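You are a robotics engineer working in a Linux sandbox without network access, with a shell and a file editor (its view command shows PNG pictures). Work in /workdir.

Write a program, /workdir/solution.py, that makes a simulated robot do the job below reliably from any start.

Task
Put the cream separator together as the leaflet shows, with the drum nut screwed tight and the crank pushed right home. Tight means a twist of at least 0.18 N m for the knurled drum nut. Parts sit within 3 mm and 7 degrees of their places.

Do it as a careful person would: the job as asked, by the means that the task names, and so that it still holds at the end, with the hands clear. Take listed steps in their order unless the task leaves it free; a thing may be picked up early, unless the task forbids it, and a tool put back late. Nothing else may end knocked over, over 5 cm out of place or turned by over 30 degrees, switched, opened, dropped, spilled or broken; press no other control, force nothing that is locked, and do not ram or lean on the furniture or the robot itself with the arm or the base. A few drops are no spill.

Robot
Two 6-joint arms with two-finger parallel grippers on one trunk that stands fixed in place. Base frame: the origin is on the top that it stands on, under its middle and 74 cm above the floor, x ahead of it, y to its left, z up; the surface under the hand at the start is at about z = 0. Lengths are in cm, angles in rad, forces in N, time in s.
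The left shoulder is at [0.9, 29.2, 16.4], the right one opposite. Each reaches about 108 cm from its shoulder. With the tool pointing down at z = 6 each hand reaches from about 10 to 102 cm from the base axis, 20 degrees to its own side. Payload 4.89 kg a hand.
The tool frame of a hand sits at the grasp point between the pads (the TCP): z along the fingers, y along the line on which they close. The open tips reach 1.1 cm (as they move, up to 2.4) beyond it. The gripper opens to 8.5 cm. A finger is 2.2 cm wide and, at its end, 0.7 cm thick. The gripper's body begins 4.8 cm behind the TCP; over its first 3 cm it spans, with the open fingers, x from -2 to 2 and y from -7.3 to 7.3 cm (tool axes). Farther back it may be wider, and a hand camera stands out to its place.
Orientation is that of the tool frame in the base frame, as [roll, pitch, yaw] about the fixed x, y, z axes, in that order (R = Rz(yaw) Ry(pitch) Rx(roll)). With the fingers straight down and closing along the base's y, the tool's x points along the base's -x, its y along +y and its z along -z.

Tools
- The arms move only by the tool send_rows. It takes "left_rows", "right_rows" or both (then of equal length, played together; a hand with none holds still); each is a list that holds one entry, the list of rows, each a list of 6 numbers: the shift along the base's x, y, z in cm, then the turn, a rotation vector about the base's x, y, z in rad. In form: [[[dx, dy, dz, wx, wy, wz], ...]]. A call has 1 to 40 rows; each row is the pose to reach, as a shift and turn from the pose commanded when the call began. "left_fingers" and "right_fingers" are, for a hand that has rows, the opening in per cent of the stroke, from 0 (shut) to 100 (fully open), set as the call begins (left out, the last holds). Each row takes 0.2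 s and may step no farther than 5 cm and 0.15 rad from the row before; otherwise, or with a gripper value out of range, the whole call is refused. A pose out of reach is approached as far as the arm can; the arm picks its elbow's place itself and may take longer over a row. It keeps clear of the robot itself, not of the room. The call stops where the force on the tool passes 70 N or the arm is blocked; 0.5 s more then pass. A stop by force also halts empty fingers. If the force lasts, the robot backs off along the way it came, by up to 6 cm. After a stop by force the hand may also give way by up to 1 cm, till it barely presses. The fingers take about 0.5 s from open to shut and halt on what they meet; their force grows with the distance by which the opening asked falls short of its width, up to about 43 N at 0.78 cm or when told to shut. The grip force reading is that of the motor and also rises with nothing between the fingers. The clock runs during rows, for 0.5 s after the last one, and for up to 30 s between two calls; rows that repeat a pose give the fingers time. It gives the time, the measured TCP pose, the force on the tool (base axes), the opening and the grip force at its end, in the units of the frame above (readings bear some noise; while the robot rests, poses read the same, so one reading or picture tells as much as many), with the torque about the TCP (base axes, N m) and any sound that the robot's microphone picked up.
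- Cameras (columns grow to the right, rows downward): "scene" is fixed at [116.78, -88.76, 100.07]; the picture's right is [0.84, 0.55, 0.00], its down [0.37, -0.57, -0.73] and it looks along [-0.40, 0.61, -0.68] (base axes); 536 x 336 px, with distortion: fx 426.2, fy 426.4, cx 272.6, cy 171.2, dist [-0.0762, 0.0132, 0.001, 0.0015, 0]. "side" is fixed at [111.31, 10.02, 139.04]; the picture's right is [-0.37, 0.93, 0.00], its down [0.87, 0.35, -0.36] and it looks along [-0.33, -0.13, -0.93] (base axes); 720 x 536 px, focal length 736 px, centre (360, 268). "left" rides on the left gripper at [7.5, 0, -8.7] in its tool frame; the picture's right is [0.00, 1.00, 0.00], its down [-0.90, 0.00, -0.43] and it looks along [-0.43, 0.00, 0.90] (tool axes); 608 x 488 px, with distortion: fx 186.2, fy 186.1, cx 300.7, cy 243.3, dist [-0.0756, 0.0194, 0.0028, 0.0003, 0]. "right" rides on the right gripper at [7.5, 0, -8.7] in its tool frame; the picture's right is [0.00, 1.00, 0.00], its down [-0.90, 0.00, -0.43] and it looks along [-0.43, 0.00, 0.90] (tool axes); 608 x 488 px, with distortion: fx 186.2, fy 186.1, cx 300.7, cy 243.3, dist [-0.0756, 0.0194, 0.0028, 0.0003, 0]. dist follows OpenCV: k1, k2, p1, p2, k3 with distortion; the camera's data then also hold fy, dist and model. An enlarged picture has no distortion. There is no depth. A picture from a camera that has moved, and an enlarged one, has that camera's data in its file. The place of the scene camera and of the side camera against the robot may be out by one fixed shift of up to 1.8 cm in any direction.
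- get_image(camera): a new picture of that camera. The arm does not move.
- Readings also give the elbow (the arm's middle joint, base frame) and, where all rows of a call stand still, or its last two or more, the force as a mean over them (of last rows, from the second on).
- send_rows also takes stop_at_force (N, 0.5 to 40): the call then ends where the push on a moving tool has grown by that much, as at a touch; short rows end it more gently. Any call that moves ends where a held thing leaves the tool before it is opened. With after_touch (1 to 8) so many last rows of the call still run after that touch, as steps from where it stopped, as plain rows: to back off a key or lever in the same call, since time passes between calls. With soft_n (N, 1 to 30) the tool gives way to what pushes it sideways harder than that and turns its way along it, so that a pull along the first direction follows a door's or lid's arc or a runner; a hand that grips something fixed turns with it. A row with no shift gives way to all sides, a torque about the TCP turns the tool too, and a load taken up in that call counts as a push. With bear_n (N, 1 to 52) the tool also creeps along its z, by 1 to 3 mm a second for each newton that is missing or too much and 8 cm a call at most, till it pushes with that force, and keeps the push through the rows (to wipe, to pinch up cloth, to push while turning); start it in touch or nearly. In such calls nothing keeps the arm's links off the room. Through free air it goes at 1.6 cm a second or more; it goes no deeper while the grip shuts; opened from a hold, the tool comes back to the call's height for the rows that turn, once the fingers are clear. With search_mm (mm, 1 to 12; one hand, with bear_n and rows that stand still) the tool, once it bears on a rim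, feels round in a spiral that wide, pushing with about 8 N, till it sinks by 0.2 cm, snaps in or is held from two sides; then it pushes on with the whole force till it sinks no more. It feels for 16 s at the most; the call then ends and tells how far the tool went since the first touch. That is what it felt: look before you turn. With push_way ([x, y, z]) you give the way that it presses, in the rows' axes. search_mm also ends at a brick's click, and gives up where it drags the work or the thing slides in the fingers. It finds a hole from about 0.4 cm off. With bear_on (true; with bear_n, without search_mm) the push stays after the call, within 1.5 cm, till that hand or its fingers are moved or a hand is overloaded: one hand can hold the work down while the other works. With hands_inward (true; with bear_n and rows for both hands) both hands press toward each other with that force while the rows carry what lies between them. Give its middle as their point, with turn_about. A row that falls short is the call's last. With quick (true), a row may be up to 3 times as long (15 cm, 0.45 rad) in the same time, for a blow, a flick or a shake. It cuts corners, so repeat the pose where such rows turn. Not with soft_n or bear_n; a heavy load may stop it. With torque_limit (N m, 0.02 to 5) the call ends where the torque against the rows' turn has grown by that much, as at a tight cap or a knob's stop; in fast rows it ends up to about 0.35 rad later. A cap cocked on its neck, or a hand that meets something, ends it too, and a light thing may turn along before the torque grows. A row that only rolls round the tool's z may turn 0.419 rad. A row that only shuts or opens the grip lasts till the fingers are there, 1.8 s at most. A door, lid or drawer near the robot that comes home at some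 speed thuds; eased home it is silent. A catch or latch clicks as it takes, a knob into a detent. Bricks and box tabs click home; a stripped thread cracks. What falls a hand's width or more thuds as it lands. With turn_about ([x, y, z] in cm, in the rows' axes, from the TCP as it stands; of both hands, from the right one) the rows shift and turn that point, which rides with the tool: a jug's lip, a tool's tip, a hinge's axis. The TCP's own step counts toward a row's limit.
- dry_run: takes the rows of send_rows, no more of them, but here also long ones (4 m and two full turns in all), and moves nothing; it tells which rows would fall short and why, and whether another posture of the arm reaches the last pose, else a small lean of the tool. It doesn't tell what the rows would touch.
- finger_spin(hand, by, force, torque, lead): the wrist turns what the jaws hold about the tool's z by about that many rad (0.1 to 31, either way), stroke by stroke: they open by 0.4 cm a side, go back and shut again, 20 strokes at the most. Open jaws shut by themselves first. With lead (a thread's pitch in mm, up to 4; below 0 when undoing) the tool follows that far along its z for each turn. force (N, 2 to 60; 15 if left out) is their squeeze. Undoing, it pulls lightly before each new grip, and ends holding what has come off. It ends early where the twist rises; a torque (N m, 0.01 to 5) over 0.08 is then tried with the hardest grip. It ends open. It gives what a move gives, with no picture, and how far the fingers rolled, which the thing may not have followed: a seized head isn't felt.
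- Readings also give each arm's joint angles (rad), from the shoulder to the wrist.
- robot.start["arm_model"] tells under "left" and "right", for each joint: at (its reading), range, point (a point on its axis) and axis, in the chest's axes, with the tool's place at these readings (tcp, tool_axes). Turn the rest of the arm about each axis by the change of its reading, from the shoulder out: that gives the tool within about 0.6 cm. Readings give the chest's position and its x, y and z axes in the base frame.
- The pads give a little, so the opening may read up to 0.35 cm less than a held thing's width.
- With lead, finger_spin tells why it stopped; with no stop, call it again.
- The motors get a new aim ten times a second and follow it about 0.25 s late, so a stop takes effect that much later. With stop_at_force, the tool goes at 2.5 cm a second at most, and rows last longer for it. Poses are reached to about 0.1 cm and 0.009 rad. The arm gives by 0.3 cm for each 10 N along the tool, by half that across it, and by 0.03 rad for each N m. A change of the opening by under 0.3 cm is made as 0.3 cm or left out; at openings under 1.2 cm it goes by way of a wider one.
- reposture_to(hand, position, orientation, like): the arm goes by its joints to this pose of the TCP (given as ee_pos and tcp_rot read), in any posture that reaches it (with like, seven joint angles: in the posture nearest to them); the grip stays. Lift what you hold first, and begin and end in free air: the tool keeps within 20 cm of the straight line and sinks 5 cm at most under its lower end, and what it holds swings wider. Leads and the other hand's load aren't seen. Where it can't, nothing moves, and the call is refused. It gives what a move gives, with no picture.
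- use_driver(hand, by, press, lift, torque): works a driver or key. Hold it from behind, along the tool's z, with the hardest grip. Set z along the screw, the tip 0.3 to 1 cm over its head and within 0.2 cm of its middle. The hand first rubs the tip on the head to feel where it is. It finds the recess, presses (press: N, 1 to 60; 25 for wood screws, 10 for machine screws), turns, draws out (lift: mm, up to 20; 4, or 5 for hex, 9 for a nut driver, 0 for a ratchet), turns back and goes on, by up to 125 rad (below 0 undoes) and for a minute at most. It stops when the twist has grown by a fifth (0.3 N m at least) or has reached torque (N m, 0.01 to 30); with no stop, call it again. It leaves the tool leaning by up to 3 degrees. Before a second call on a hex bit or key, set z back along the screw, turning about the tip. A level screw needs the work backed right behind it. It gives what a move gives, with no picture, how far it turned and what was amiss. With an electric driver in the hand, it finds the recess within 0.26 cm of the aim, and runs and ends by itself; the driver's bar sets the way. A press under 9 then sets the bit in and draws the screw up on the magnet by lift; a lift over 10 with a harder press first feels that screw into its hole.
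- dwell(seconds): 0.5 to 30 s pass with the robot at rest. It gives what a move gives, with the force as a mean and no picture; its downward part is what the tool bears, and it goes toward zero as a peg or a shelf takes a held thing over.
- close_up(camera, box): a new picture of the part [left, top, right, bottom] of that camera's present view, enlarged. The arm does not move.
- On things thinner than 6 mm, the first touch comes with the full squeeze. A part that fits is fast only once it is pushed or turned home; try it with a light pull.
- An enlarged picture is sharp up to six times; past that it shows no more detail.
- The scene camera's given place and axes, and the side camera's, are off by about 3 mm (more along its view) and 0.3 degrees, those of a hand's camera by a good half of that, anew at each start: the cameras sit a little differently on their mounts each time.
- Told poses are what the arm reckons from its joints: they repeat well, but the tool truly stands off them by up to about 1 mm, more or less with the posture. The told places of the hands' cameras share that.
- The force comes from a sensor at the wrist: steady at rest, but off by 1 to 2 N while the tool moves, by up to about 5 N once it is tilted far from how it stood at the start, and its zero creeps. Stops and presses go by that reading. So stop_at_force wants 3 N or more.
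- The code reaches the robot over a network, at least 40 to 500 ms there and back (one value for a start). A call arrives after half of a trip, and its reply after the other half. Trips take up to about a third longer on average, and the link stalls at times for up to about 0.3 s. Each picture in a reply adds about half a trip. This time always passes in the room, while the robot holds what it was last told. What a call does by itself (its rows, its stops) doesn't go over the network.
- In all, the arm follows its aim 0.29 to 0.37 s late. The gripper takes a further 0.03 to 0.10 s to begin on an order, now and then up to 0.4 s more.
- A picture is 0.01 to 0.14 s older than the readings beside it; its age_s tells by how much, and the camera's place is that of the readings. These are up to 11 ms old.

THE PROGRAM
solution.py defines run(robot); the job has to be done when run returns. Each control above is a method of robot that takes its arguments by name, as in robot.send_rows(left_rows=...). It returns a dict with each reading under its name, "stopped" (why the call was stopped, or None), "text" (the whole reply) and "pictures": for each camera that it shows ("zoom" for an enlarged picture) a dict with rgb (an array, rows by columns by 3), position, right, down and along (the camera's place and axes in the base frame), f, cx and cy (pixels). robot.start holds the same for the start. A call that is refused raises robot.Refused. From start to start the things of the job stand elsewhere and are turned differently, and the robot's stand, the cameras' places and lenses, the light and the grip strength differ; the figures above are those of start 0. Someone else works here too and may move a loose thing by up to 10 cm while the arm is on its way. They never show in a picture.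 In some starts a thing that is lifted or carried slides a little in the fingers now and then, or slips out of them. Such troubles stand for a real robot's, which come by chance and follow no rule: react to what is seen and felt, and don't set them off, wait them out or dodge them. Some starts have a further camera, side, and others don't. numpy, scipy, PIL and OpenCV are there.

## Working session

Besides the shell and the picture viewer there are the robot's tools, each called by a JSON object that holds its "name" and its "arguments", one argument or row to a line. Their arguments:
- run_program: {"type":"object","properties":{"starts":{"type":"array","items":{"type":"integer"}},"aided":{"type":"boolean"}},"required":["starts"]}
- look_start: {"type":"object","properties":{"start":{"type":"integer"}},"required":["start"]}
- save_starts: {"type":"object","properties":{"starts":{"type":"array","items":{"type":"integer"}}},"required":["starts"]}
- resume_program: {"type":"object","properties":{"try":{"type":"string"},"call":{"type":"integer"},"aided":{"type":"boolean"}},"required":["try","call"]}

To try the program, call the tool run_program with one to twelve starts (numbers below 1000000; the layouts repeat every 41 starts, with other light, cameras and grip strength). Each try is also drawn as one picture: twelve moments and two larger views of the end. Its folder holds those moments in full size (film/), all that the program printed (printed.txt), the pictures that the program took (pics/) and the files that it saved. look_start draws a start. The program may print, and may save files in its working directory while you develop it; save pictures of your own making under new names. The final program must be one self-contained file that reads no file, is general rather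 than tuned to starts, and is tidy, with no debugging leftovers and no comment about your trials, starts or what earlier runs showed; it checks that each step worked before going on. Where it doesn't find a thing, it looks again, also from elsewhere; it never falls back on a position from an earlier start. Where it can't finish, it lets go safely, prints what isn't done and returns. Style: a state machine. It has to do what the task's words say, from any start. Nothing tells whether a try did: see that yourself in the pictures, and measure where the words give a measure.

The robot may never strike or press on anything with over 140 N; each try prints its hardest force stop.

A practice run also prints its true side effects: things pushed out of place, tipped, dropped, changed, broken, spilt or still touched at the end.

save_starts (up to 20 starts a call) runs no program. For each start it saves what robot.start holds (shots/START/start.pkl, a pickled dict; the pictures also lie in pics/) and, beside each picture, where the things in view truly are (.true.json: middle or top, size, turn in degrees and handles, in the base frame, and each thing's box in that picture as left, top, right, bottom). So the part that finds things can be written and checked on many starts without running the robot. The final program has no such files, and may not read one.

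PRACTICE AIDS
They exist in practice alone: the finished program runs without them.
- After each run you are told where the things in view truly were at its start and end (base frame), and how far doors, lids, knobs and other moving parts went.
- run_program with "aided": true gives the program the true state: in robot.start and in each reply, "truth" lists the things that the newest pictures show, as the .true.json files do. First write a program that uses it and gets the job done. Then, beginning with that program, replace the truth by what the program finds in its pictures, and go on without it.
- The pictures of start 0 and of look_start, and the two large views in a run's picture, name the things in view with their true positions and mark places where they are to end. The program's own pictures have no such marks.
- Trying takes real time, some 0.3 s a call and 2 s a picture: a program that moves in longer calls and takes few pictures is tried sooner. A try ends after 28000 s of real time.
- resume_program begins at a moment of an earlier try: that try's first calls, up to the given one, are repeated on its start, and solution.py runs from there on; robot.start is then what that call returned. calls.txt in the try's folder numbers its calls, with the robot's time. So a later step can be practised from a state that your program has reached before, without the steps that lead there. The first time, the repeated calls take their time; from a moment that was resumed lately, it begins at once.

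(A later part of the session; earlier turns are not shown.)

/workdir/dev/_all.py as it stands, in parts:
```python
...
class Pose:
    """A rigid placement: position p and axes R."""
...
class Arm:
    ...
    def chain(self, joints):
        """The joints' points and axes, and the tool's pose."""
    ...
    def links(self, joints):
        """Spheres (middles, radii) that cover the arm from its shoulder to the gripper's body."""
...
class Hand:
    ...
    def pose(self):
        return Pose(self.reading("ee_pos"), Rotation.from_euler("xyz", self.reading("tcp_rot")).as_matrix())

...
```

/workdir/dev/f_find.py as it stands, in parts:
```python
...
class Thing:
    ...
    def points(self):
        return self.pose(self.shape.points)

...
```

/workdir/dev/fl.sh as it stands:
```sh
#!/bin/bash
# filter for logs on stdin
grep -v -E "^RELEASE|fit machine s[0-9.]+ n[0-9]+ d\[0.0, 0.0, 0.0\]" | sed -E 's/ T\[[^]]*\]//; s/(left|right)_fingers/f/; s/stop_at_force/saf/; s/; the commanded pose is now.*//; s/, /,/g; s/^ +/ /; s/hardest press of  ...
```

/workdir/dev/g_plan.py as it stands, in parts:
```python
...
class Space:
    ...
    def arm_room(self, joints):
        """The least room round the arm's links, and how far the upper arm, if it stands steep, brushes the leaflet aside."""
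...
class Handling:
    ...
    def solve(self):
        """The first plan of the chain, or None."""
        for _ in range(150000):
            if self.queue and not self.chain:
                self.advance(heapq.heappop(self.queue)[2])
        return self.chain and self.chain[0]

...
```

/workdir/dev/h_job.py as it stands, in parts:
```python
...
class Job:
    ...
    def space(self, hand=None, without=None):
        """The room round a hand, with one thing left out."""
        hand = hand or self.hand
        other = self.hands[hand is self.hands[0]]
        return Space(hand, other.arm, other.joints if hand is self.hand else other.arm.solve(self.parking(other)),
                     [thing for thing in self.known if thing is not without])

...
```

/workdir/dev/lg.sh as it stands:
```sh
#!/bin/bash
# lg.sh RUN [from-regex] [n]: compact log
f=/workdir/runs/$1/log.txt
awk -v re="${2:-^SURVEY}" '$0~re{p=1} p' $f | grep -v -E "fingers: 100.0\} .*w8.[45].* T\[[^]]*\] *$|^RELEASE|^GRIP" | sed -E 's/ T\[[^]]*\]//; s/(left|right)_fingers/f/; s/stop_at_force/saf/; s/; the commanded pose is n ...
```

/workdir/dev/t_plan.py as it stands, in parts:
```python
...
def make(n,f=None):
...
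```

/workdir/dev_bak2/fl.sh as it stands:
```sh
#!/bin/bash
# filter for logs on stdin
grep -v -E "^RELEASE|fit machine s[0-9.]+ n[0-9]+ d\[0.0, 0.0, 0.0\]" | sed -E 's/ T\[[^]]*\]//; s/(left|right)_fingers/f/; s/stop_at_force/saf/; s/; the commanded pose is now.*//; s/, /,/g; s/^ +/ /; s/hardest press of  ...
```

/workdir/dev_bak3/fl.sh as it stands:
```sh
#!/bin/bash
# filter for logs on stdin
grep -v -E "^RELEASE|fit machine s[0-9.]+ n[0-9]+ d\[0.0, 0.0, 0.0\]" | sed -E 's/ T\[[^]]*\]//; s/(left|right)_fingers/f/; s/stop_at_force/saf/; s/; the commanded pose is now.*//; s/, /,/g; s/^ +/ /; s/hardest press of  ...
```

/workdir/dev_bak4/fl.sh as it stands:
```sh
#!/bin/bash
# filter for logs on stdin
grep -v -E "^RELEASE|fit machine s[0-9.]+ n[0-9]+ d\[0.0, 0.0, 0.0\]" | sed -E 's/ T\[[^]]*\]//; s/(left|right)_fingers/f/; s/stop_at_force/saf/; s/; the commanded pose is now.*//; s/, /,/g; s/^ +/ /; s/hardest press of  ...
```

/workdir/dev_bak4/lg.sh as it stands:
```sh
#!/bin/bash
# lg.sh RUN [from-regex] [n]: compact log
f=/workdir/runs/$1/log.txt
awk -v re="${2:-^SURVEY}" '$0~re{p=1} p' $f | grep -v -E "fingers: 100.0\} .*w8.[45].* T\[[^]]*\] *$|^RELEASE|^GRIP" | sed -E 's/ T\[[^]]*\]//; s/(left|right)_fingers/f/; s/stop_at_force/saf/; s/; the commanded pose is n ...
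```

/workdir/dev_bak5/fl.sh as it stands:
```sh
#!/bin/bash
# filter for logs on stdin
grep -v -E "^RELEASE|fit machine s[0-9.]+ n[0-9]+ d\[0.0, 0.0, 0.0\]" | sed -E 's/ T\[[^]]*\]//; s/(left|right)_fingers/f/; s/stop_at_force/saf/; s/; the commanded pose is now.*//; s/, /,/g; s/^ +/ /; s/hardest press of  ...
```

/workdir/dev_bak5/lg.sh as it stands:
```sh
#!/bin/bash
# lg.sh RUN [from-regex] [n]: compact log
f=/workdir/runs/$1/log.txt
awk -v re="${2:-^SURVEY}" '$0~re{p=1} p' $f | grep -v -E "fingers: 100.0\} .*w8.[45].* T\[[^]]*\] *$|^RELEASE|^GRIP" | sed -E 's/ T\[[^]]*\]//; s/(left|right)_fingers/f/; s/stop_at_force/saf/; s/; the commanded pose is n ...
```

```bash
cd /workdir/dev; W=220 ./lg.sh 039_start6 "^CHOOSE stopper" 45 | grep -v "fit machine"; grep -h "70 N" ../runs/039_*/log.txt | cut -c1-150; grep -n -B3 "70 N" ../runs/039_start9/log.txt ../runs/039_start1/log.txt | ./fl.sh | cut -c1-200
```

```text
CHOOSE stopper left t=1213 c430
 plan left cost 0.16 lean 0 [60.76,0.51,22.46] j [0.5,0.5,1.3,1.8,1.6,-0.6] cpu 4.3
DRAG stopper left t=1213 c430
 c432  {f: 0.0} -> [55.13,-29.6,6.67] w0.00 F[0.0,-0.5,-0.1]  
 c433  {saf: 3.0} -> [55.18,-29.73,4.22] w0.00 F[-0.1,-0.4,0.7]  
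 c434  {bear_n: 4.0,soft_n: 8.0} -> [57.19,-33.09,4.21] w0.00 F[-1.6,1.6,5.0]  
stopper: there is no room to take it
HUNT stopper right t=1238 c435
 recheck crank moved [-0.17,0.24,-0.18] 0.61
 locate L3 stopper cpu22: [58.68,-28.93,0.71] y-27 t85.2 0.42 err [0.1,0.2,-0.4] t89; [55.75,-34.75,1.38] y-129 t85.2 0.33 err [0.3,1.2,0.3] t89; [58.54,-28.77,1.45] y46 t70.1 0.32 err [-0.2,0.8,1.3] t89
 fit stopper s0.53 n476 d[0.01,-0.05,0.55] -> [58.68,-28.98,1.26] y-27 t90.1 err [0.09,0.18,-0.15] t89 #187
 fit stopper s0.49 n563 d[0.0,0.0,0.0] -> [58.68,-28.98,1.26] y-27 t90.1 err [0.09,0.18,-0.15] t89 #188
 fit stopper s0.34 n390 d[-0.04,-0.08,-0.0] -> [55.71,-34.83,1.38] y147 t91.2 err [0.51,1.01,-0.1] t89 #189
 fit stopper s0.28 n494 d[0.0,0.0,0.0] -> [55.71,-34.83,1.38] y147 t91.2 err [0.51,1.01,-0.1] t89 #190
 fit stopper s0.42 n453 d[0.12,-0.24,-0.17] -> [58.66,-29.01,1.28] y152 t89.6 err [0.07,0.15,-0.1] t89 #191
 fit stopper s0.37 n569 d[0.0,0.0,0.0] -> [58.66,-29.01,1.28] y152 t89.6 err [0.07,0.15,-0.1] t89 #192
CHOOSE stopper right t=1288 c447
 plan right cost 2.24 lean 45 [55.17,-35.89,3.29] j [-0.5,0.3,2.4,2.6,0.8,1.5] cpu 2.5
APPROACH stopper right t=1288 c447
 c448  {f: 49.41} -> [53.69,-38.78,6.56] w4.19 F[0.5,-2.9,-1.0]  
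 fit stopper s0.65 n146 d[0.09,0.13,-0.23] -> [58.77,-28.85,1.16] y-27 t90.9 err [0.18,0.3,-0.3] t89 #193
 fit stopper s0.51 n329 d[-0.08,-0.16,0.21] -> [58.69,-29.01,1.37] y-27 t88.6 err [0.09,0.15,0.06] t89 #194
 plan right cost 2.31 lean 44 [55.16,-35.86,3.48] j [-0.5,0.3,2.4,2.7,0.8,1.5] cpu 5.6
 c452  {f: 49.41} -> [54.47,-37.11,4.98] w4.19 F[0.5,-2.7,-1.2]  
 c453  {saf: 4.0} -> [55.13,-35.93,3.52] w4.19 F[0.4,-3.1,-1.2]  
 c454  {f: 0.0} -> [55.13,-35.93,3.52] w3.39 F[0.6,-3.0,-1.3]  
CARRY stopper right t=1328 c455
 c456  {} -> [64.59,-17.84,24.91] w0.00 F[0.1,-0.5,-0.7] load [64.1,-14.09,17.77] y54 t38.3 heard: thud,thud,thud | stopped in row 16 (right hand): the held thing left the tool
 c457  {f: 0.0} -> [64.59,-17.84,24.91] w0.00 F[0.3,-0.6,-1.0] load [64.11,-14.06,17.79] y54 t38.5 heard: thud,thud
 c458  {f: 49.41} -> [64.59,-17.84,24.91] w4.19 F[0.3,-0.6,-1.0] load [64.11,-14.06,17.79] y54 t38.5 
 LOST at [65.1,-16.2,20.7] stand [60.7,0.5]
stopper: it has left the fingers
 plan right cost 0.57 lean 45 [58.73,0.26,27.53] j [0.6,0.3,1.8,2.8,1.9,0.4] cpu 0.7
HUNT stopper right t=1338 c459
 locate L4 stopper cpu67: [56.46,-3.78,23.08] y116 t19.5 0.53 err [-99.4,7.8,100.0] t89; [55.34,-3.24,20.66] y117 t19.9 0.46 err [-100.5,8.3,97.6] t89; [63.66,-5.68,27.69] y27 t155.9 0.20 err [-93.7,7.5,97.7] t89
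 fit stopper s0.09 n460 d[-0.83,-0.48,0.49] -> [55.63,-4.26,23.56] y113 t18.1 err [-100.31,7.38,100.53] t89 #195
 fit stopper s0.08 n488 d[0.0,0.0,0.0] -> [55.63,-4.26,23.56] y113 t18.1 err [-100.31,7.38,100.53] t89 #196
 fit stopper s0.19 n402 d[-0.02,0.32,-0.39] -> [55.32,-2.92,20.26] y150 t19.2 err [-100.82,8.01,97.2] t89 #197
 fit stopper s0.16 n475 d[0.0,0.0,0.0] -> [55.32,-2.92,20.26] y150 t19.2 err [-100.82,8.01,97.2] t89 #198
 fit stopper s0.17 n343 d[0.27,-0.73,-0.08] -> [63.92,-6.41,27.61] y38 t163.4 err [-92.9,6.32,97.41] t89 #199
 fit stopper s0.11 n565 d[0.0,0.0,0.0] -> [63.92,-6.41,27.61] y38 t163.4 err [-92.9,6.32,97.41] t89 #200
CHOOSE stopper right t=1429 c483
 plan right cost 0.57 lean 45 [58.73,0.26,27.53] j [0.6,0.3,1.8,2.8,1.9,0.4] cpu 0.0
SEARCH stopper right t=1429 c483
 locate L5 stopper cpu101: [57.91,-3.46,23.21] y132 t157.1 0.27 err [-98.0,9.1,93.2] t89; [46.12,-13.11,0.62] y-90 t85.9 0.22 err [-114.7,-1.4,74.3] t89; [51.93,-7.4,0.5] y0 t91.1 0.22 err [-105.2,0.5,73.8] t89
    c246  {right_fingers: 25.88} -> [58.91, -35.01, 3.81] w2.91 F[-1.7, -0.3, 7.5] T[-0.11, 0.03, -0.02]  stopped in row 1 (right hand): the force on 
    c82  {stop_at_force: 4.0} -> [37.16, -26.36, 3.68] w0.00 F[-0.2, -0.6, 0.8] T[0.09, -0.03, 0.01]  stopped in row 12 (right hand): the force on the
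    c251  {stop_at_force: 5.0} -> [72.5, -9.48, 5.83] w6.23 F[-0.3, -1.3, 2.9] T[-0.09, 0.21, 0.13]  the left upper arm leant on something, up to 70 N
    c406  {right_fingers: 45.88} -> [61.04, 0.68, 16.52] w3.88 F[0.2, 0.3, -0.7] T[-0.06, 0.02, 0.02]  hardest press of base, trunk or arm so far: 73 
../runs/039_start9/log.txt-348-GRIP cone disc left t=646 c248
../runs/039_start9/log.txt-349-    c249  {f: 72.94} -> [71.3,-10.92,5.46] w6.23 F[-0.4,-0.7,3.5]  the left upper arm leant on something,up to 49 N | 
../runs/039_start9/log.txt-350-    c250  {saf: 4.0} -> [71.98,-9.96,5.93] w6.23 F[-0.2,-1.1,3.7]  the left upper arm leant on something,up to 73 N | 
../runs/039_start9/log.txt:351:    c251  {saf: 5.0} -> [72.5,-9.48,5.83] w6.23 F[-0.3,-1.3,2.9]  the left upper arm leant on something,up to 70 N | 
--
../runs/039_start9/log.txt-613-CHOOSE drum nut right t=1142 c405
../runs/039_start9/log.txt-614-      plan right cost 0.22 lean 2 [55.44,-47.57,3.46] j [-0.4,0.3,2.1,2.5,1.6,0.9] cpu 0.2
../runs/039_start9/log.txt-615-APPROACH drum nut right t=1142 c405
../runs/039_start9/log.txt:616:    c406  {f: 45.88} -> [61.04,0.68,16.52] w3.88 F[0.2,0.3,-0.7]  
--
../runs/039_start1/log.txt-343-GRIP cone disc right t=612 c243
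../runs/039_start1/log.txt-344-    c244  {f: 42.35} -> [58.88,-35.37,5.35] w3.65 F[0.1,0.3,0.0]  
../runs/039_start1/log.txt-345-    c245  {saf: 4.0} -> [58.92,-34.98,3.78] w3.65 F[0.5,0.5,0.6]  
../runs/039_start1/log.txt:346:    c246  {f: 25.88} -> [58.91,-35.01,3.81] w2.91 F[-1.7,-0.3,7.5]  stopped in row 1 (right hand): the force on the tool passed its limit at 70 N (the readings
```

View /workdir/runs/039_start9/film.png

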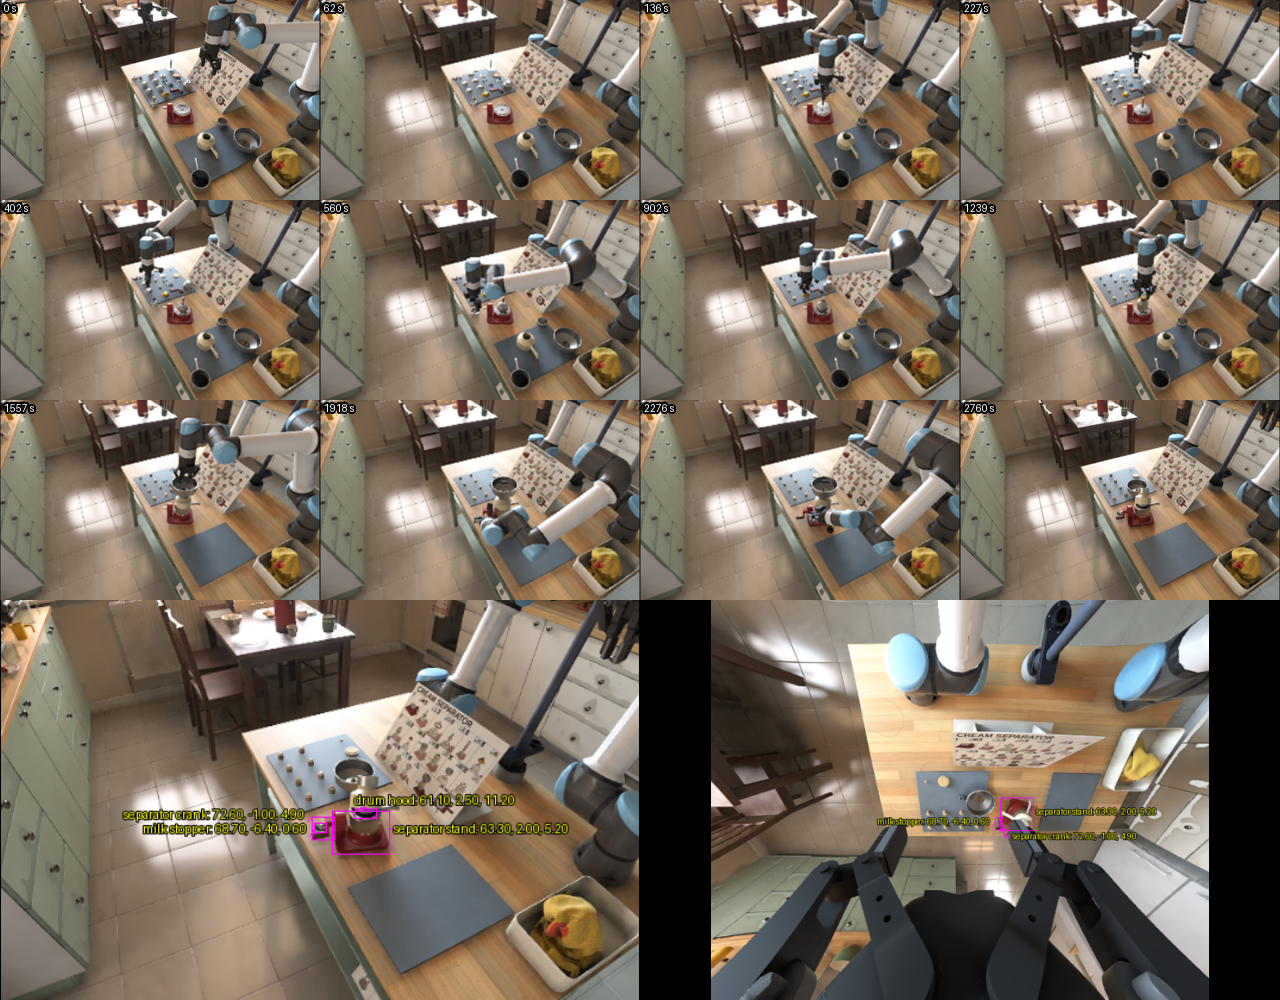

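```bash
cd /workdir/dev; f=../runs/039_start9/log.txt; sed -n '2,6p' $f | cut -c1-900; sed -n '325,360p' $f | ./fl.sh | cut -c1-220; grep -n "leant" $f | cut -c1-60,130-260 | head -30
```

```text
    c2  {left_fingers: 100.0} -> [32.98, 8.06, 52.04] w8.53 F[-1.1, -0.3, 0.1] T[0.06, -0.18, -0.03]  
    c4  {left_fingers: 100.0} -> [57.08, 31.96, 42.0] w8.53 F[-1.2, -0.9, 0.8] T[0.15, -0.19, -0.03]  
    c9  {left_fingers: 100.0} -> [52.99, 8.96, 41.99] w8.53 F[-1.2, 0.5, 0.9] T[-0.05, -0.18, 0.0]  
    c15  {right_fingers: 100.0} -> [57.06, -31.99, 41.97] w8.53 F[0.2, -0.2, -0.4] T[0.02, 0.01, 0.01]  
    c20  {right_fingers: 100.0} -> [52.96, -9.0, 42.07] w8.53 F[0.5, 0.3, -0.3] T[-0.04, 0.06, 0.01]  
AIM cone disc right t=611 c235
 fit machine s0.35 n977 d[-0.0,0.0,0.03] -> [60.65,1.88,-0.02] y-26 t0.0  #85
 onlook 1 [0.56,-0.59,-1.18] s0.44 n786 cpu0.2
 fit cone disc s0.65 n391 d[0.01,-0.07,-0.03] -> [60.66,1.79,16.72] y41 t2.9 err [-0.0,-0.0,0.02] t3 #86
INSERT cone disc right t=611 c238
 c239  {saf: 4.0} -> [60.76,1.89,12.69] w5.15 F[-0.5,-1.3,-0.5] load [60.69,1.87,10.91] y41 t0.2 
 c240  {f: 72.94} -> [60.77,1.89,12.69] w6.20 F[-0.4,-1.3,-0.4] load [60.7,1.87,10.91] y41 t0.2 
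CHECK cone disc right t=621 c241
 onlook 1 [0.57,-0.59,-1.18] s0.43 n866 cpu0.2
 fit cone disc s0.58 n342 d[0.0,0.0,0.01] -> [60.65,1.88,10.59] y-26 t0.2 err [0.05,0.08,-0.0] t0 #87
 fit cone disc s0.58 n342 d[0.0,-0.0,-0.49] -> [60.65,1.88,10.59] y-26 t0.2 err [0.05,0.08,-0.0] t0 #88
 fit cone disc s0.58 n342 d[-0.0,-0.0,-0.99] -> [60.65,1.88,10.6] y-26 t0.2 err [0.04,0.08,0.0] t0 #89
CHOOSE cone disc right t=621 c243
 plan left cost 31.21 lean 55 [72.93,-8.88,2.34] j [0.7,1.1,0.9,2.1,2.5,-1.6] cpu 11.2
APPROACH cone disc left t=637 c244
 c245  {f: 72.94} -> [69.56,-12.69,6.04] w6.23 F[-0.7,-1.7,3.2]  the left upper arm leant on something,up to 20 N
 fit cone disc s0.66 n278 d[0.06,0.09,-0.04] -> [73.69,-8.03,1.58] y-0 t179.3 err [-0.01,0.07,-0.03] t180 #92
 c247  {} -> [67.64,-9.58,5.97] w6.23 F[-0.9,-0.5,2.7]  the left upper arm leant on something,up to 19 N
 fit cone disc s0.65 n556 d[-0.04,-0.06,0.13] -> [73.64,-8.1,1.7] y-0 t179.7 err [-0.06,0.0,0.1] t180 #93
 plan left cost 30.63 lean 55 [73.05,-8.79,3.02] j [0.7,1.1,0.9,2.0,2.5,-1.5] cpu 11.3
GRIP cone disc left t=646 c248
 c249  {f: 72.94} -> [71.3,-10.92,5.46] w6.23 F[-0.4,-0.7,3.5]  the left upper arm leant on something,up to 49 N | 
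 c250  {saf: 4.0} -> [71.98,-9.96,5.93] w6.23 F[-0.2,-1.1,3.7]  the left upper arm leant on something,up to 73 N | 
 c251  {saf: 5.0} -> [72.5,-9.48,5.83] w6.23 F[-0.3,-1.3,2.9]  the left upper arm leant on something,up to 70 N | 
 c252  {} -> [70.98,-11.35,7.6] w6.23 F[0.4,-1.5,3.1]  the left upper arm leant on something,up to 25 N | 
cone disc: the fingers missed it
CHOOSE cone disc left t=669 c252
 plan left cost 32.03 lean 55 [73.05,-8.79,3.02] j [0.7,1.1,0.9,2.0,2.5,-1.5] cpu 12.8
APPROACH cone disc left t=669 c252
 c253  {f: 72.94} -> [69.91,-12.39,6.8] w6.23 F[-0.1,-1.1,3.8]  the left upper arm leant on something,up to 36 N | 
 fit cone disc s0.65 n278 d[0.02,0.03,-0.09] -> [73.67,-8.07,1.61] y-0 t179.4 err [-0.03,0.04,0.0] t180 #94
 c255  {} -> [68.05,-9.61,6.44] w6.23 F[-0.9,-2.3,2.9]  the left upper arm leant on something,up to 37 N | 
 fit cone disc s0.66 n556 d[-0.01,-0.03,0.06] -> [73.65,-8.1,1.67] y-0 t180.0 err [-0.05,0.0,0.07] t180 #95
343:    c245  {left_fingers: 72.94} -> [69.56, -12.69, 6.04]ant on something, up to 20 N
345:    c247  {} -> [67.64, -9.58, 5.97] w6.23 F[-0.9, -0.5,to 19 N
349:    c249  {left_fingers: 72.94} -> [71.3, -10.92, 5.46] nt on something, up to 49 N | hardest press of base, trunk or arm so far: 49 N
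350:    c250  {stop_at_force: 4.0} -> [71.98, -9.96, 5.93] wt on something, up to 73 N | hardest press of base, trunk or arm so far: 73 N | stopped in row 9 (left hand): the arm was blocked (
351:    c251  {stop_at_force: 5.0} -> [72.5, -9.48, 5.83] w6 on something, up to 70 N | hardest press of base, trunk or arm so far: 73 N | stopped in row 13 (left hand): the arm was blocked (
352:    c252  {} -> [70.98, -11.35, 7.6] w6.23 F[0.4, -1.5, to 25 N | hardest press of base, trunk or arm so far: 73 N
357:    c253  {left_fingers: 72.94} -> [69.91, -12.39, 6.8] nt on something, up to 36 N | hardest press of base, trunk or arm so far: 73 N
359:    c255  {} -> [68.05, -9.61, 6.44] w6.23 F[-0.9, -2.3,to 37 N | hardest press of base, trunk or arm so far: 73 N
364:    c258  {stop_at_force: 4.0} -> [72.92, -8.91, 3.62] wt on something, up to 31 N | hardest press of base, trunk or arm so far: 73 N
365:    c259  {stop_at_force: 5.0} -> [73.01, -8.8, 3.38] w6 on something, up to 36 N | hardest press of base, trunk or arm so far: 73 N
366:    c260  {left_fingers: 0.0} -> [73.05, -8.77, 3.41] w5on something, up to 39 N | hardest press of base, trunk or arm so far: 73 N
367:    c261  {} -> [73.01, -8.65, 5.52] w5.12 F[-0.2, -0.7,eft upper arm leant on something, up to 39 N | hardest press of base, trunk or arm so far: 73 N
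519:    c350  {right_fingers: 72.94} -> [57.15, -8.19, 6.94]ant on something, up to 9 N | hardest press of base, trunk or arm so far: 73 N
524:    c352  {right_fingers: 72.94} -> [58.82, -9.72, 5.44]nt on something, up to 8 N | hardest press of base, trunk or arm so far: 73 N
```

```bash
cd /workdir/dev; f=../runs/039_start9/log.txt; sed -n '612,622p' $f | ./fl.sh | cut -c1-420; n=$(grep -n "^CHOOSE crank" $f | head -1 | cut -d: -f1); sed -n "$n,\$p" $f | ./fl.sh | grep -v -E "d\[0.0,0.0,0.0\]|f: 100|^GRIP|^RELEASE" | cut -c1-180 | sed -n '1,125p'
```

```text
CHOOSE drum nut right t=1142 c405
 plan right cost 0.22 lean 2 [55.44,-47.57,3.46] j [-0.4,0.3,2.1,2.5,1.6,0.9] cpu 0.2
APPROACH drum nut right t=1142 c405
 c406  {f: 45.88} -> [61.04,0.68,16.52] w3.88 F[0.2,0.3,-0.7]  
drum nut: no way to it
 plan right cost 0.22 lean 2 [55.44,-47.57,3.46] j [-0.4,0.3,2.1,2.5,1.6,0.9] cpu 0.2
CHOOSE drum nut right t=1145 c406
 plan right cost 0.38 lean 2 [55.44,-47.57,3.46] j [-0.4,0.3,2.1,2.5,1.6,-2.2] cpu 0.2
APPROACH drum nut right t=1145 c406
 c407  {f: 45.88} -> [55.4,-47.44,7.75] w3.88 F[0.5,0.2,-0.5]  
CHOOSE crank right t=1608 c537
 plan right cost 0.52 lean 45 [59.66,0.37,27.3] j [0.3,0.2,1.9,2.7,1.0,-0.6] cpu 2.4
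DRAG crank right t=1608 c537
 c538  {f: 0.0} -> [50.83,-17.04,7.21] w0.00 F[0.3,-0.5,0.1]  
 c539  {saf: 3.0} -> [50.87,-16.9,5.11] w0.00 F[-0.5,-0.3,0.6]  
 c540  {bear_n: 4.0,soft_n: 8.0} -> [50.86,-12.88,5.09] w0.00 F[-0.1,-0.3,1.4]  
 c541  {} -> [50.81,-12.93,8.97] w0.00 F[0.0,-0.5,-0.8]  
crank: there is no room to take it
HUNT crank right t=1630 c541
 locate L7 crank cpu97: [55.55,-17.91,1.5] y90 t90.4 0.51 err [0.1,0.1,-0.2] t90; [50.52,-11.3,0.73] y-90 t98.7 0.23 err [0.1,0.1,-0.6] t90
 fit crank s0.59 n884 d[-0.04,-0.0,0.25] -> [55.51,-17.92,1.76] y90 t90.2 err [0.11,0.08,-0.03] t90 #252
 fit crank s0.18 n987 d[0.25,-0.11,0.56] -> [50.77,-11.41,1.28] y-92 t98.4 err [0.2,-0.06,0.16] t90 #254
CHOOSE crank right t=1687 c553
 plan right cost 11.59 lean 0 [50.52,-12.52,3.44] j [0.3,0.4,2.0,2.4,1.6,1.9] cpu 4.1
APPROACH crank right t=1687 c553
 c554  {f: 35.29} -> [50.49,-12.54,8.69] w3.04 F[0.2,-0.4,-0.7]  
 fit crank s0.64 n197 d[-0.02,-0.04,-0.04] -> [55.49,-17.96,1.76] y90 t89.5 err [0.1,0.05,-0.09] t90 #256
 c556  {} -> [50.12,-16.2,8.71] w3.04 F[-0.3,-0.1,0.2]  
 fit crank s0.59 n437 d[0.01,0.02,-0.02] -> [55.5,-17.93,1.74] y90 t90.1 err [0.11,0.07,-0.04] t90 #257
 plan right cost 11.62 lean 0 [50.51,-13.52,3.43] j [0.3,0.3,2.0,2.4,1.6,1.9] cpu 4.4
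 c558  {f: 35.29} -> [50.57,-13.47,6.16] w3.04 F[0.0,0.0,-0.2]  
 c559  {saf: 4.0} -> [50.51,-13.57,3.47] w3.04 F[0.2,-0.4,-0.4]  
 c560  {f: 0.0} -> [50.51,-13.56,3.48] w2.01 F[0.2,-0.5,-0.3]  
 c561  {} -> [50.46,-13.57,5.94] w2.01 F[0.6,-0.5,-1.5] load [55.45,-17.94,4.26] y90 t90.1 
CARRY crank right t=1720 c561
 plan right cost 11.62 lean 0 [50.51,-13.52,3.43] j [0.3,0.3,2.0,2.4,1.6,1.9] cpu 0.0
SET_DOWN crank right t=1720 c561
 c562  {} -> [45.49,-21.37,5.6] w2.01 F[0.5,0.0,-1.2] load [49.83,-16.36,3.91] y-180 t90.3 
 fit crank s0.63 n142 d[0.23,0.0,-0.0] -> [50.06,-16.35,3.91] y180 t89.7 err [0.16,0.06,-0.09] t90 #258
 c564  {saf: 3.0} -> [45.51,-21.33,3.55] w2.01 F[-0.1,-0.6,-0.1] load [50.05,-16.31,1.77] y180 t89.7 
 c565  {f: 35.29} -> [45.51,-21.33,3.54] w3.04 F[-0.1,-0.5,-0.3] load [50.05,-16.31,1.76] y180 t89.7 
 c566  {} -> [45.55,-21.38,8.57] w3.04 F[-0.2,-0.6,-1.2]  
crank: put down to be taken anew
CHOOSE crank right t=1734 c566
 c567  {} -> [28.96,-28.97,59.96] w3.04 F[0.4,-0.4,-0.5]  
 plan left cost 4.44 lean 25 [48.08,-18.21,3.66] j [0.7,0.7,1.7,2.6,1.2,-0.9] cpu 2.4
APPROACH crank left t=1740 c567
 c568  {f: 18.82} -> [48.08,-15.55,9.43] w1.61 F[-0.7,1.2,0.7]  
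 fit crank s0.76 n242 d[-0.3,-0.19,-0.22] -> [49.75,-16.51,1.65] y180 t89.0 err [-0.16,-0.1,-0.13] t90 #259
 c570  {} -> [44.21,-16.37,9.52] w1.61 F[0.1,0.2,1.3]  
 fit crank s0.69 n552 d[0.01,0.13,0.11] -> [49.75,-16.37,1.76] y-180 t90.2 err [-0.14,0.02,-0.03] t90 #260
 plan left cost 3.88 lean 25 [47.81,-18.27,3.63] j [0.7,0.7,1.7,2.6,1.2,-0.9] cpu 2.8
 c572  {f: 18.82} -> [47.77,-16.63,7.09] w1.61 F[-0.6,1.1,0.4]  
 c573  {saf: 4.0} -> [47.78,-18.23,3.61] w1.61 F[-0.4,1.5,0.3]  
 c574  {f: 0.0} -> [47.77,-18.24,3.62] w0.87 F[-0.7,1.5,0.4]  
 c575  {} -> [47.76,-18.27,6.1] w0.87 F[-0.2,1.0,-1.8] load [49.74,-16.4,4.28] y-180 t90.2 
CARRY crank left t=1762 c575
 c576  {} -> [74.26,-3.05,14.27] w0.87 F[1.6,2.4,-0.9] load [71.66,-3.73,16.14] y-28 t0.1 
 c577  {} -> [74.25,-3.07,5.62] w0.87 F[0.8,2.3,-1.7] load [71.65,-3.75,7.49] y-28 t0.1 
 plan left cost 1.02 lean 65 [72.17,-1.95,5.63] j [0.1,1.0,1.0,1.4,0.5,0.9] cpu 0.5
AIM crank left t=1773 c577
 fit machine s0.38 n500 d[-0.4,-0.32,-0.06] -> [60.32,1.71,-0.06] y-26 t0.0  #261
 onlook 1 [1.23,0.17,-0.55] s0.29 n413 cpu0.4
 fit crank s0.71 n218 d[-0.31,-0.46,-0.36] -> [71.34,-4.22,7.13] y-27 t3.2 err [-0.16,-0.12,-0.16] t3 #262
INSERT crank left t=1773 c580
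 c581  {saf: 4.0} -> [72.46,-1.78,5.75] w0.87 F[0.4,2.0,-0.8] load [69.61,-2.88,7.39] y-27 t0.1 
 c582  {bear_n: 8.0,search_mm: 3.0} -> [71.0,-1.14,5.75] w0.93 F[6.6,-0.6,-2.2] load [68.2,-2.29,7.45] y-25 t1.5 the left tool went since the first touch: [-0.14,-0.04,-0.08] | 
 c583  {f: 18.82} -> [71.13,-1.2,5.72] w1.52 F[7.1,0.4,-3.3] load [68.33,-2.35,7.42] y-25 t1.5 
 c584  {} -> [72.55,2.89,7.06] w1.61 F[-1.6,-1.4,-20.5]  
PUSH_HOME crank left t=1803 c584
 c585  {f: 0.0} -> [72.91,3.05,16.59] w0.00 F[1.0,3.2,-1.3]  
CHECK crank left t=1805 c585
 onlook 0 [1.23,0.17,-0.55] s0.00 n0 cpu0.3
 fit crank s0.00 n6 d[0.0,-0.0,0.0] -> [68.2,-2.21,7.44] y-26 t0.0 err [-1.45,-2.68,0.04] t2 #263
 fit crank s0.01 n12 d[-0.04,0.02,-0.0] -> [68.6,-2.41,7.44] y-26 t0.1 err [-1.05,-2.88,0.03] t2 #264
 fit crank s0.05 n17 d[0.01,-0.01,0.0] -> [69.11,-2.67,7.44] y-27 t0.2 err [-0.54,-3.16,0.05] t2 #265
INSPECT crank left t=1805 c587
 onlook 0 [1.23,0.17,-0.55] s0.00 n0 cpu0.3
 fit crank s0.04 n539 d[0.04,0.2,0.03] -> [68.24,-2.01,7.46] y-25 t0.6 err [-1.39,-2.4,0.04] t2 #268
 fit crank s0.05 n544 d[-0.21,0.35,-0.01] -> [68.43,-2.08,7.43] y-23 t0.6 err [-1.16,-2.41,0.01] t2 #269
 fit crank s0.02 n553 d[0.12,0.04,0.04] -> [69.22,-2.62,7.47] y-26 t0.5 err [-0.42,-3.09,0.08] t2 #270
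 fit crank s0.11 n493 d[0.07,0.45,0.21] -> [68.53,-1.89,7.65] y-20 t10.9 err [-1.43,-2.15,-0.19] t2 #273
 fit crank s0.06 n568 d[0.36,0.39,0.11] -> [69.36,-2.22,7.54] y-21 t13.9 err [-0.44,-2.95,0.14] t2 #275
 fit crank s0.04 n553 d[0.37,0.29,-0.32] -> [69.91,-2.59,7.11] y-28 t4.2 err [0.39,-3.12,-0.09] t2 #277
 fit crank s0.04 n559 d[-0.15,0.5,-0.3] -> [69.93,-2.64,7.14] y-25 t2.0 err [0.37,-3.09,-0.15] t2 #279
 fit crank s0.04 n588 d[0.28,0.17,0.15] -> [70.89,-3.24,7.59] y-28 t10.1 err [1.07,-4.21,0.33] t2 #281
crank: it isn't in its place
HUNT crank left t=1821 c594
 locate L8 crank cpu185: [69.39,0.06,7.09] y-17 t2.0 0.52 err [-0.1,0.1,-0.4] t2; [70.84,-0.39,8.26] y165 t66.9 0.31 err [-0.8,0.2,-0.7] t2; [65.42,5.22,0.48] y73 t86.0 0.00 err [-
 fit crank s0.55 n591 d[0.01,-0.06,0.33] -> [69.4,0.01,7.42] y-18 t2.2 err [-0.15,0.03,-0.11] t2 #283
 fit crank s0.24 n602 d[-0.42,0.04,0.16] -> [70.42,-0.35,8.42] y152 t84.8 err [-0.08,-0.01,0.01] t2 #285
CHOOSE crank left t=1881 c606
 plan left cost 6.11 lean 55 [71.82,1.39,5.64] j [0.1,0.9,1.3,1.8,0.6,-1.9] cpu 3.1
APPROACH crank left t=1881 c606
 c607  {f: 18.82} -> [73.6,6.52,9.36] w1.61 F[0.6,1.5,-0.5]  
 fit crank s0.69 n290 d[-0.03,-0.3,0.12] -> [69.37,-0.3,7.54] y-16 t2.6 err [-0.18,-0.19,-0.01] t2 #287
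 c609  {} -> [69.18,5.78,9.42] w1.61 F[-0.1,0.7,-0.4]  
 fit crank s0.64 n475 d[0.06,0.23,0.03] -> [69.43,-0.06,7.57] y-18 t2.6 err [-0.14,-0.04,0.02] t2 #288
 plan left cost 6.13 lean 55 [71.83,1.32,5.76] j [0.1,0.9,1.3,1.8,0.6,-1.9] cpu 3.9
 c611  {f: 18.82} -> [73.0,4.51,8.12] w1.61 F[1.3,1.5,-1.2]  
 c612  {saf: 4.0} -> [72.45,2.93,6.79] w1.55 F[2.7,3.2,-2.0]  
 c613  {saf: 5.0} -> [72.41,3.0,6.91] w1.55 F[3.3,2.1,-2.8]  
 c614  {} -> [73.16,5.31,8.73] w1.61 F[0.3,2.9,-0.9]  
crank: the fingers missed it
CHOOSE crank left t=1909 c614
 plan left cost 6.25 lean 55 [71.83,1.32,5.76] j [0.1,0.9,1.3,1.8,0.6,1.2] cpu 3.3
APPROACH crank left t=1909 c614
 c615  {f: 18.82} -> [73.59,6.33,9.43] w1.61 F[0.8,1.8,-0.7]  
 c616  {f: 18.82} -> [73.6,6.41,9.48] w1.61 F[0.4,2.0,-0.1]  
 fit crank s0.66 n272 d[-0.09,-0.12,-0.09] -> [69.33,-0.19,7.48] y-17 t2.4 err [-0.21,-0.12,-0.05] t2 #289
 c618  {} -> [69.17,5.77,9.56] w1.61 F[-0.2,1.6,-0.9]  
 fit crank s0.56 n566 d[0.03,0.11,0.11] -> [69.37,-0.07,7.6] y-18 t2.4 err [-0.19,-0.04,0.06] t2 #290
 plan left cost 6.33 lean 55 [71.79,1.32,5.81] j [0.1,0.9,1.3,1.8,0.7,1.2] cpu 3.6
 c620  {f: 18.82} -> [72.92,4.42,8.18] w1.61 F[-0.2,2.7,-0.9]  
 c621  {saf: 4.0} -> [72.47,3.04,6.98] w1.55 F[2.4,2.6,-2.1]  
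 c622  {saf: 5.0} -> [72.43,3.08,7.08] w1.55 F[3.3,2.6,-2.6]  
 c623  {} -> [73.15,5.42,8.91] w1.61 F[0.1,2.5,-1.4]  
crank: the fingers missed it
CHOOSE crank left t=1933 c623
 plan left cost 7.56 lean 55 [71.79,1.32,5.81] j [0.1,0.9,1.3,1.8,0.7,1.2] cpu 2.9
APPROACH crank left t=1933 c623
 c624  {f: 18.82} -> [73.58,6.38,9.63] w1.61 F[0.5,1.7,-0.3]  
 fit crank s0.68 n269 d[0.01,-0.11,-0.12] -> [69.37,-0.18,7.47] y-18 t2.4 err [-0.18,-0.13,-0.06] t2 #291
 c626  {} -> [69.22,5.69,9.57] w1.61 F[0.5,1.5,-1.0]  
 fit crank s0.56 n566 d[0.02,0.06,0.08] -> [69.39,-0.12,7.56] y-18 t2.4 err [-0.16,-0.08,0.02] t2 #292
 plan left cost 7.61 lean 55 [71.81,1.27,5.77] j [0.1,0.9,1.3,1.9,0.6,1.3] cpu 3.5
 c628  {f: 18.82} -> [72.88,4.4,8.16] w1.61 F[0.7,2.7,-1.6]  
 c629  {saf: 4.0} -> [72.47,2.93,6.98] w1.55 F[3.0,1.8,-2.9]  
 c630  {saf: 5.0} -> [72.49,2.98,7.07] w1.55 F[2.8,2.8,-2.4]  
 c631  {} -> [73.17,5.35,8.8] w1.61 F[0.5,1.7,-1.5]  
crank: the fingers missed it
DRAG crank left t=1951 c631
 c632  {f: 0.0} -> [72.67,-0.29,13.37] w0.00 F[0.1,1.3,0.8]  
 c633  {saf: 3.0} -> [72.63,-0.25,10.84] w0.00 F[-0.2,1.4,1.3]  
 c634  {bear_n: 4.0,soft_n: 8.0} -> [76.65,-0.22,9.76] w0.00 F[-1.4,1.6,0.4]  
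```

```bash
cd /workdir/dev; f=../runs/039_start9/log.txt; grep -E "c406 |c585 |c584 " $f | cut -c1-500; grep -m1 "leaflet" $f | cut -c1-700; ls ../runs/039_start9/ | grep -v "^o" | head -20; grep -E "^ *(245|249|250|350|406|585)[ :.]" ../runs/039_start9/calls.txt | cut -c1-300; cat > t_x.py <<'EOF'
from t_plan import *
J=make(9,'/workdir/runs/039_start9/found.pkl'); h=J.hands[1]; sp=J.space(h)
lf=[t for t in J.fixtures if t.part is leaflet][0]; print(lf.pose.p,np.degrees(lf.pose.yaw)); print(np.round(lf.pose(lf.shape.hull),1)[:8], lf.points.max(0), lf.points.min(0))
for j in ([0.7,1.1,0.9,2.0,2.5,-1.5],):
    j=np.array(j); T=h.arm.chain(j)[2]
    for p in ([69.56,-12.69,6.04],[73.05,-8.79,3.02]):
        q=h.arm.solve(Pose(p,T.R),j); m,r=h.arm.links(q); d=sp.paper.query(m)[0]-r
        print(np.round(q,2),sp.arm_room(q)); print(np.round(np.c_[m,r,d][:30],1))
EOF
python3 t_x.py
```

```text
    c406  {right_fingers: 45.88} -> [61.04, 0.68, 16.52] w3.88 F[0.2, 0.3, -0.7] T[-0.06, 0.02, 0.02]  hardest press of base, trunk or arm so far: 73 N | stopped in row 3 (right hand): the force on the tool passed its limit at 70 N (the readings are from after the stop); the commanded pose is now the measured one
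    c584  {} -> [72.55, 2.89, 7.06] w1.61 F[-1.6, -1.4, -20.5] T[0.18, -0.26, -0.04]  hardest press of base, trunk or arm so far: 73 N
    c585  {left_fingers: 0.0} -> [72.91, 3.05, 16.59] w0.00 F[1.0, 3.2, -1.3] T[-0.3, 0.15, 0.04]  hardest press of base, trunk or arm so far: 73 N | stopped in row 4 (left hand): the held thing left the tool; the commanded pose is now the measured one
   stand [60.64, 1.88, -0.01] y-27 t0.0 0.46; leaflet [36.86, -10.2, 0.01] y-1 t0.0 0.25; mat [56.74, 29.47, 0.01] y0 t0.0 0.38; tray [44.36, -35.07, 0.05] y-0 t0.0 0.42; tub [32.72, 52.25, -0.0] y0 t0.0 0.17; pedestal [44.36, -35.07, 0.05] y-0 t0.0 1.00; seal [44.42, -35.12, 1.74] y-0 t1.0 0.72; brass cone [61.26, -18.35, 1.64] y-0 t0.2 0.63; drum bottom [44.39, -43.51, 0.79] y1 t0.2 0.62; cone disc [61.23, -35.18, 1.63] y0 t1.0 0.61; cone disc [61.19, -43.56, 1.67] y1 t0.7 0.60; drum nut [55.2, -47.88, 0.83] y0 t1.9 0.59; cone disc [61.24, -26.77, 1.63] y0 t0.8 0.59; hood [44.44, -18.31, 0.77] y-0 t0.2 0.58; float chamber [43.55, 17.78, 0.64] y-6 t1.9 0.56; cream spout [59.0, 23.99, 0.84] 
calls.txt
film
film.png
found.pkl
loc01.pkl
loc02.pkl
loc03.pkl
loc04.pkl
loc05.pkl
loc06.pkl
loc07.pkl
loc08.pkl
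loc09.pkl
loc10.pkl
loc11.pkl
loc12.pkl
loc13.pkl
loc14.pkl
loc15.pkl
loc16.pkl
245 643.0 s send_rows
249 660.3 s send_rows
250 663.3 s send_rows
350 1007.0 s send_rows
406 1145.0 s send_rows
585 1805.0 s send_rows
[ 36.85606417 -10.20300439   0.        ] -1.2677311247839917
[[ 36.  -31.2   0. ]
 [ 21.  -30.9  26. ]
 [ 36.3 -31.2   0.2]
 [ 21.3 -30.9  26.2]
 [ 37.   10.8   0. ]
 [ 22.   11.1  26. ]
 [ 37.2  10.8   0.2]
 [ 22.2  11.1  26.2]] [37.22069846 11.13168004 26.15396719] [ 2.10354064e+01 -3.11956518e+01  2.32050808e-02]
[ 0.78  1.12  0.79  1.8   2.5  -1.36] (1.0987485088800746, 0.0)
[[ 6.  42.  16.4  6.  30.1]
 [ 4.4 40.4 16.4  6.  29.5]
 [ 2.8 38.8 16.4  6.  29.1]
 [ 1.2 37.2 16.4  6.  28.7]
 [-0.4 35.6 16.4  6.  28.6]
 [-1.9 34.  16.4  6.  28.6]
 [-3.5 32.4 16.4  6.  28.7]
 [-5.1 30.8 16.4  6.  29. ]
 [-3.7 32.2 16.4  5.  29.7]
 [-1.7 31.2 17.4  5.  27.4]
 [ 0.3 30.2 18.4  5.  25. ]
 [ 2.4 29.3 19.5  5.  22.7]
 [ 4.4 28.3 20.5  5.  20.4]
 [ 6.4 27.3 21.5  5.  18.1]
 [ 8.4 26.3 22.5  5.  15.8]
 [10.5 25.3 23.5  5.  13.7]
 [12.5 24.3 24.6  5.  11.6]
 [14.5 23.4 25.6  5.   9.6]
 [16.5 22.4 26.6  5.   7.8]
 [18.6 21.4 27.6  5.   6.2]
 [20.6 20.4 28.6  5.   4.9]
 [22.6 19.4 29.7  5.   4.2]
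 [24.6 18.4 30.7  5.   4.1]
 [26.7 17.5 31.7  5.   4.7]
 [28.7 16.5 32.7  5.   5.8]
 [30.7 15.5 33.7  5.   7.3]
 [32.7 14.5 34.8  5.   9.1]
 [32.  13.8 34.8  5.5  7.9]
 [33.7 15.5 34.8  5.5  9.6]
 [35.4 17.2 34.8  5.5 11.4]]
[ 0.72  1.14  0.86  1.97  2.5  -1.47] (1.993599784010513, 0.0)
[[ 6.  42.  16.4  6.  30.1]
 [ 4.5 40.3 16.4  6.  29.4]
 [ 3.  38.6 16.4  6.  28.8]
 [ 1.5 36.9 16.4  6.  28.3]
 [ 0.1 35.2 16.4  6.  28. ]
 [-1.4 33.5 16.4  6.  27.9]
 [-2.9 31.8 16.4  6.  27.9]
 [-4.4 30.1 16.4  6.  28.1]
 [-3.1 31.6 16.4  5.  28.9]
 [-1.  30.8 17.4  5.  26.6]
 [ 1.1 29.9 18.4  5.  24.2]
 [ 3.2 29.  19.3  5.  21.9]
 [ 5.3 28.2 20.3  5.  19.7]
 [ 7.4 27.3 21.3  5.  17.4]
 [ 9.5 26.4 22.3  5.  15.3]
 [11.6 25.6 23.3  5.  13.2]
 [13.7 24.7 24.3  5.  11.2]
 [15.8 23.8 25.2  5.   9.4]
 [17.8 23.  26.2  5.   7.7]
 [19.9 22.1 27.2  5.   6.4]
 [22.  21.2 28.2  5.   5.4]
 [24.1 20.4 29.2  5.   5. ]
 [26.2 19.5 30.2  5.   5.2]
 [28.3 18.6 31.1  5.   5.9]
 [30.4 17.7 32.1  5.   7.2]
 [32.5 16.9 33.1  5.   8.7]
 [34.6 16.  34.1  5.  10.5]
 [33.9 15.3 34.1  5.5  9.3]
 [35.5 17.1 34.1  5.5 11.1]
 [37.1 18.9 34.1  5.5 13.1]]
```

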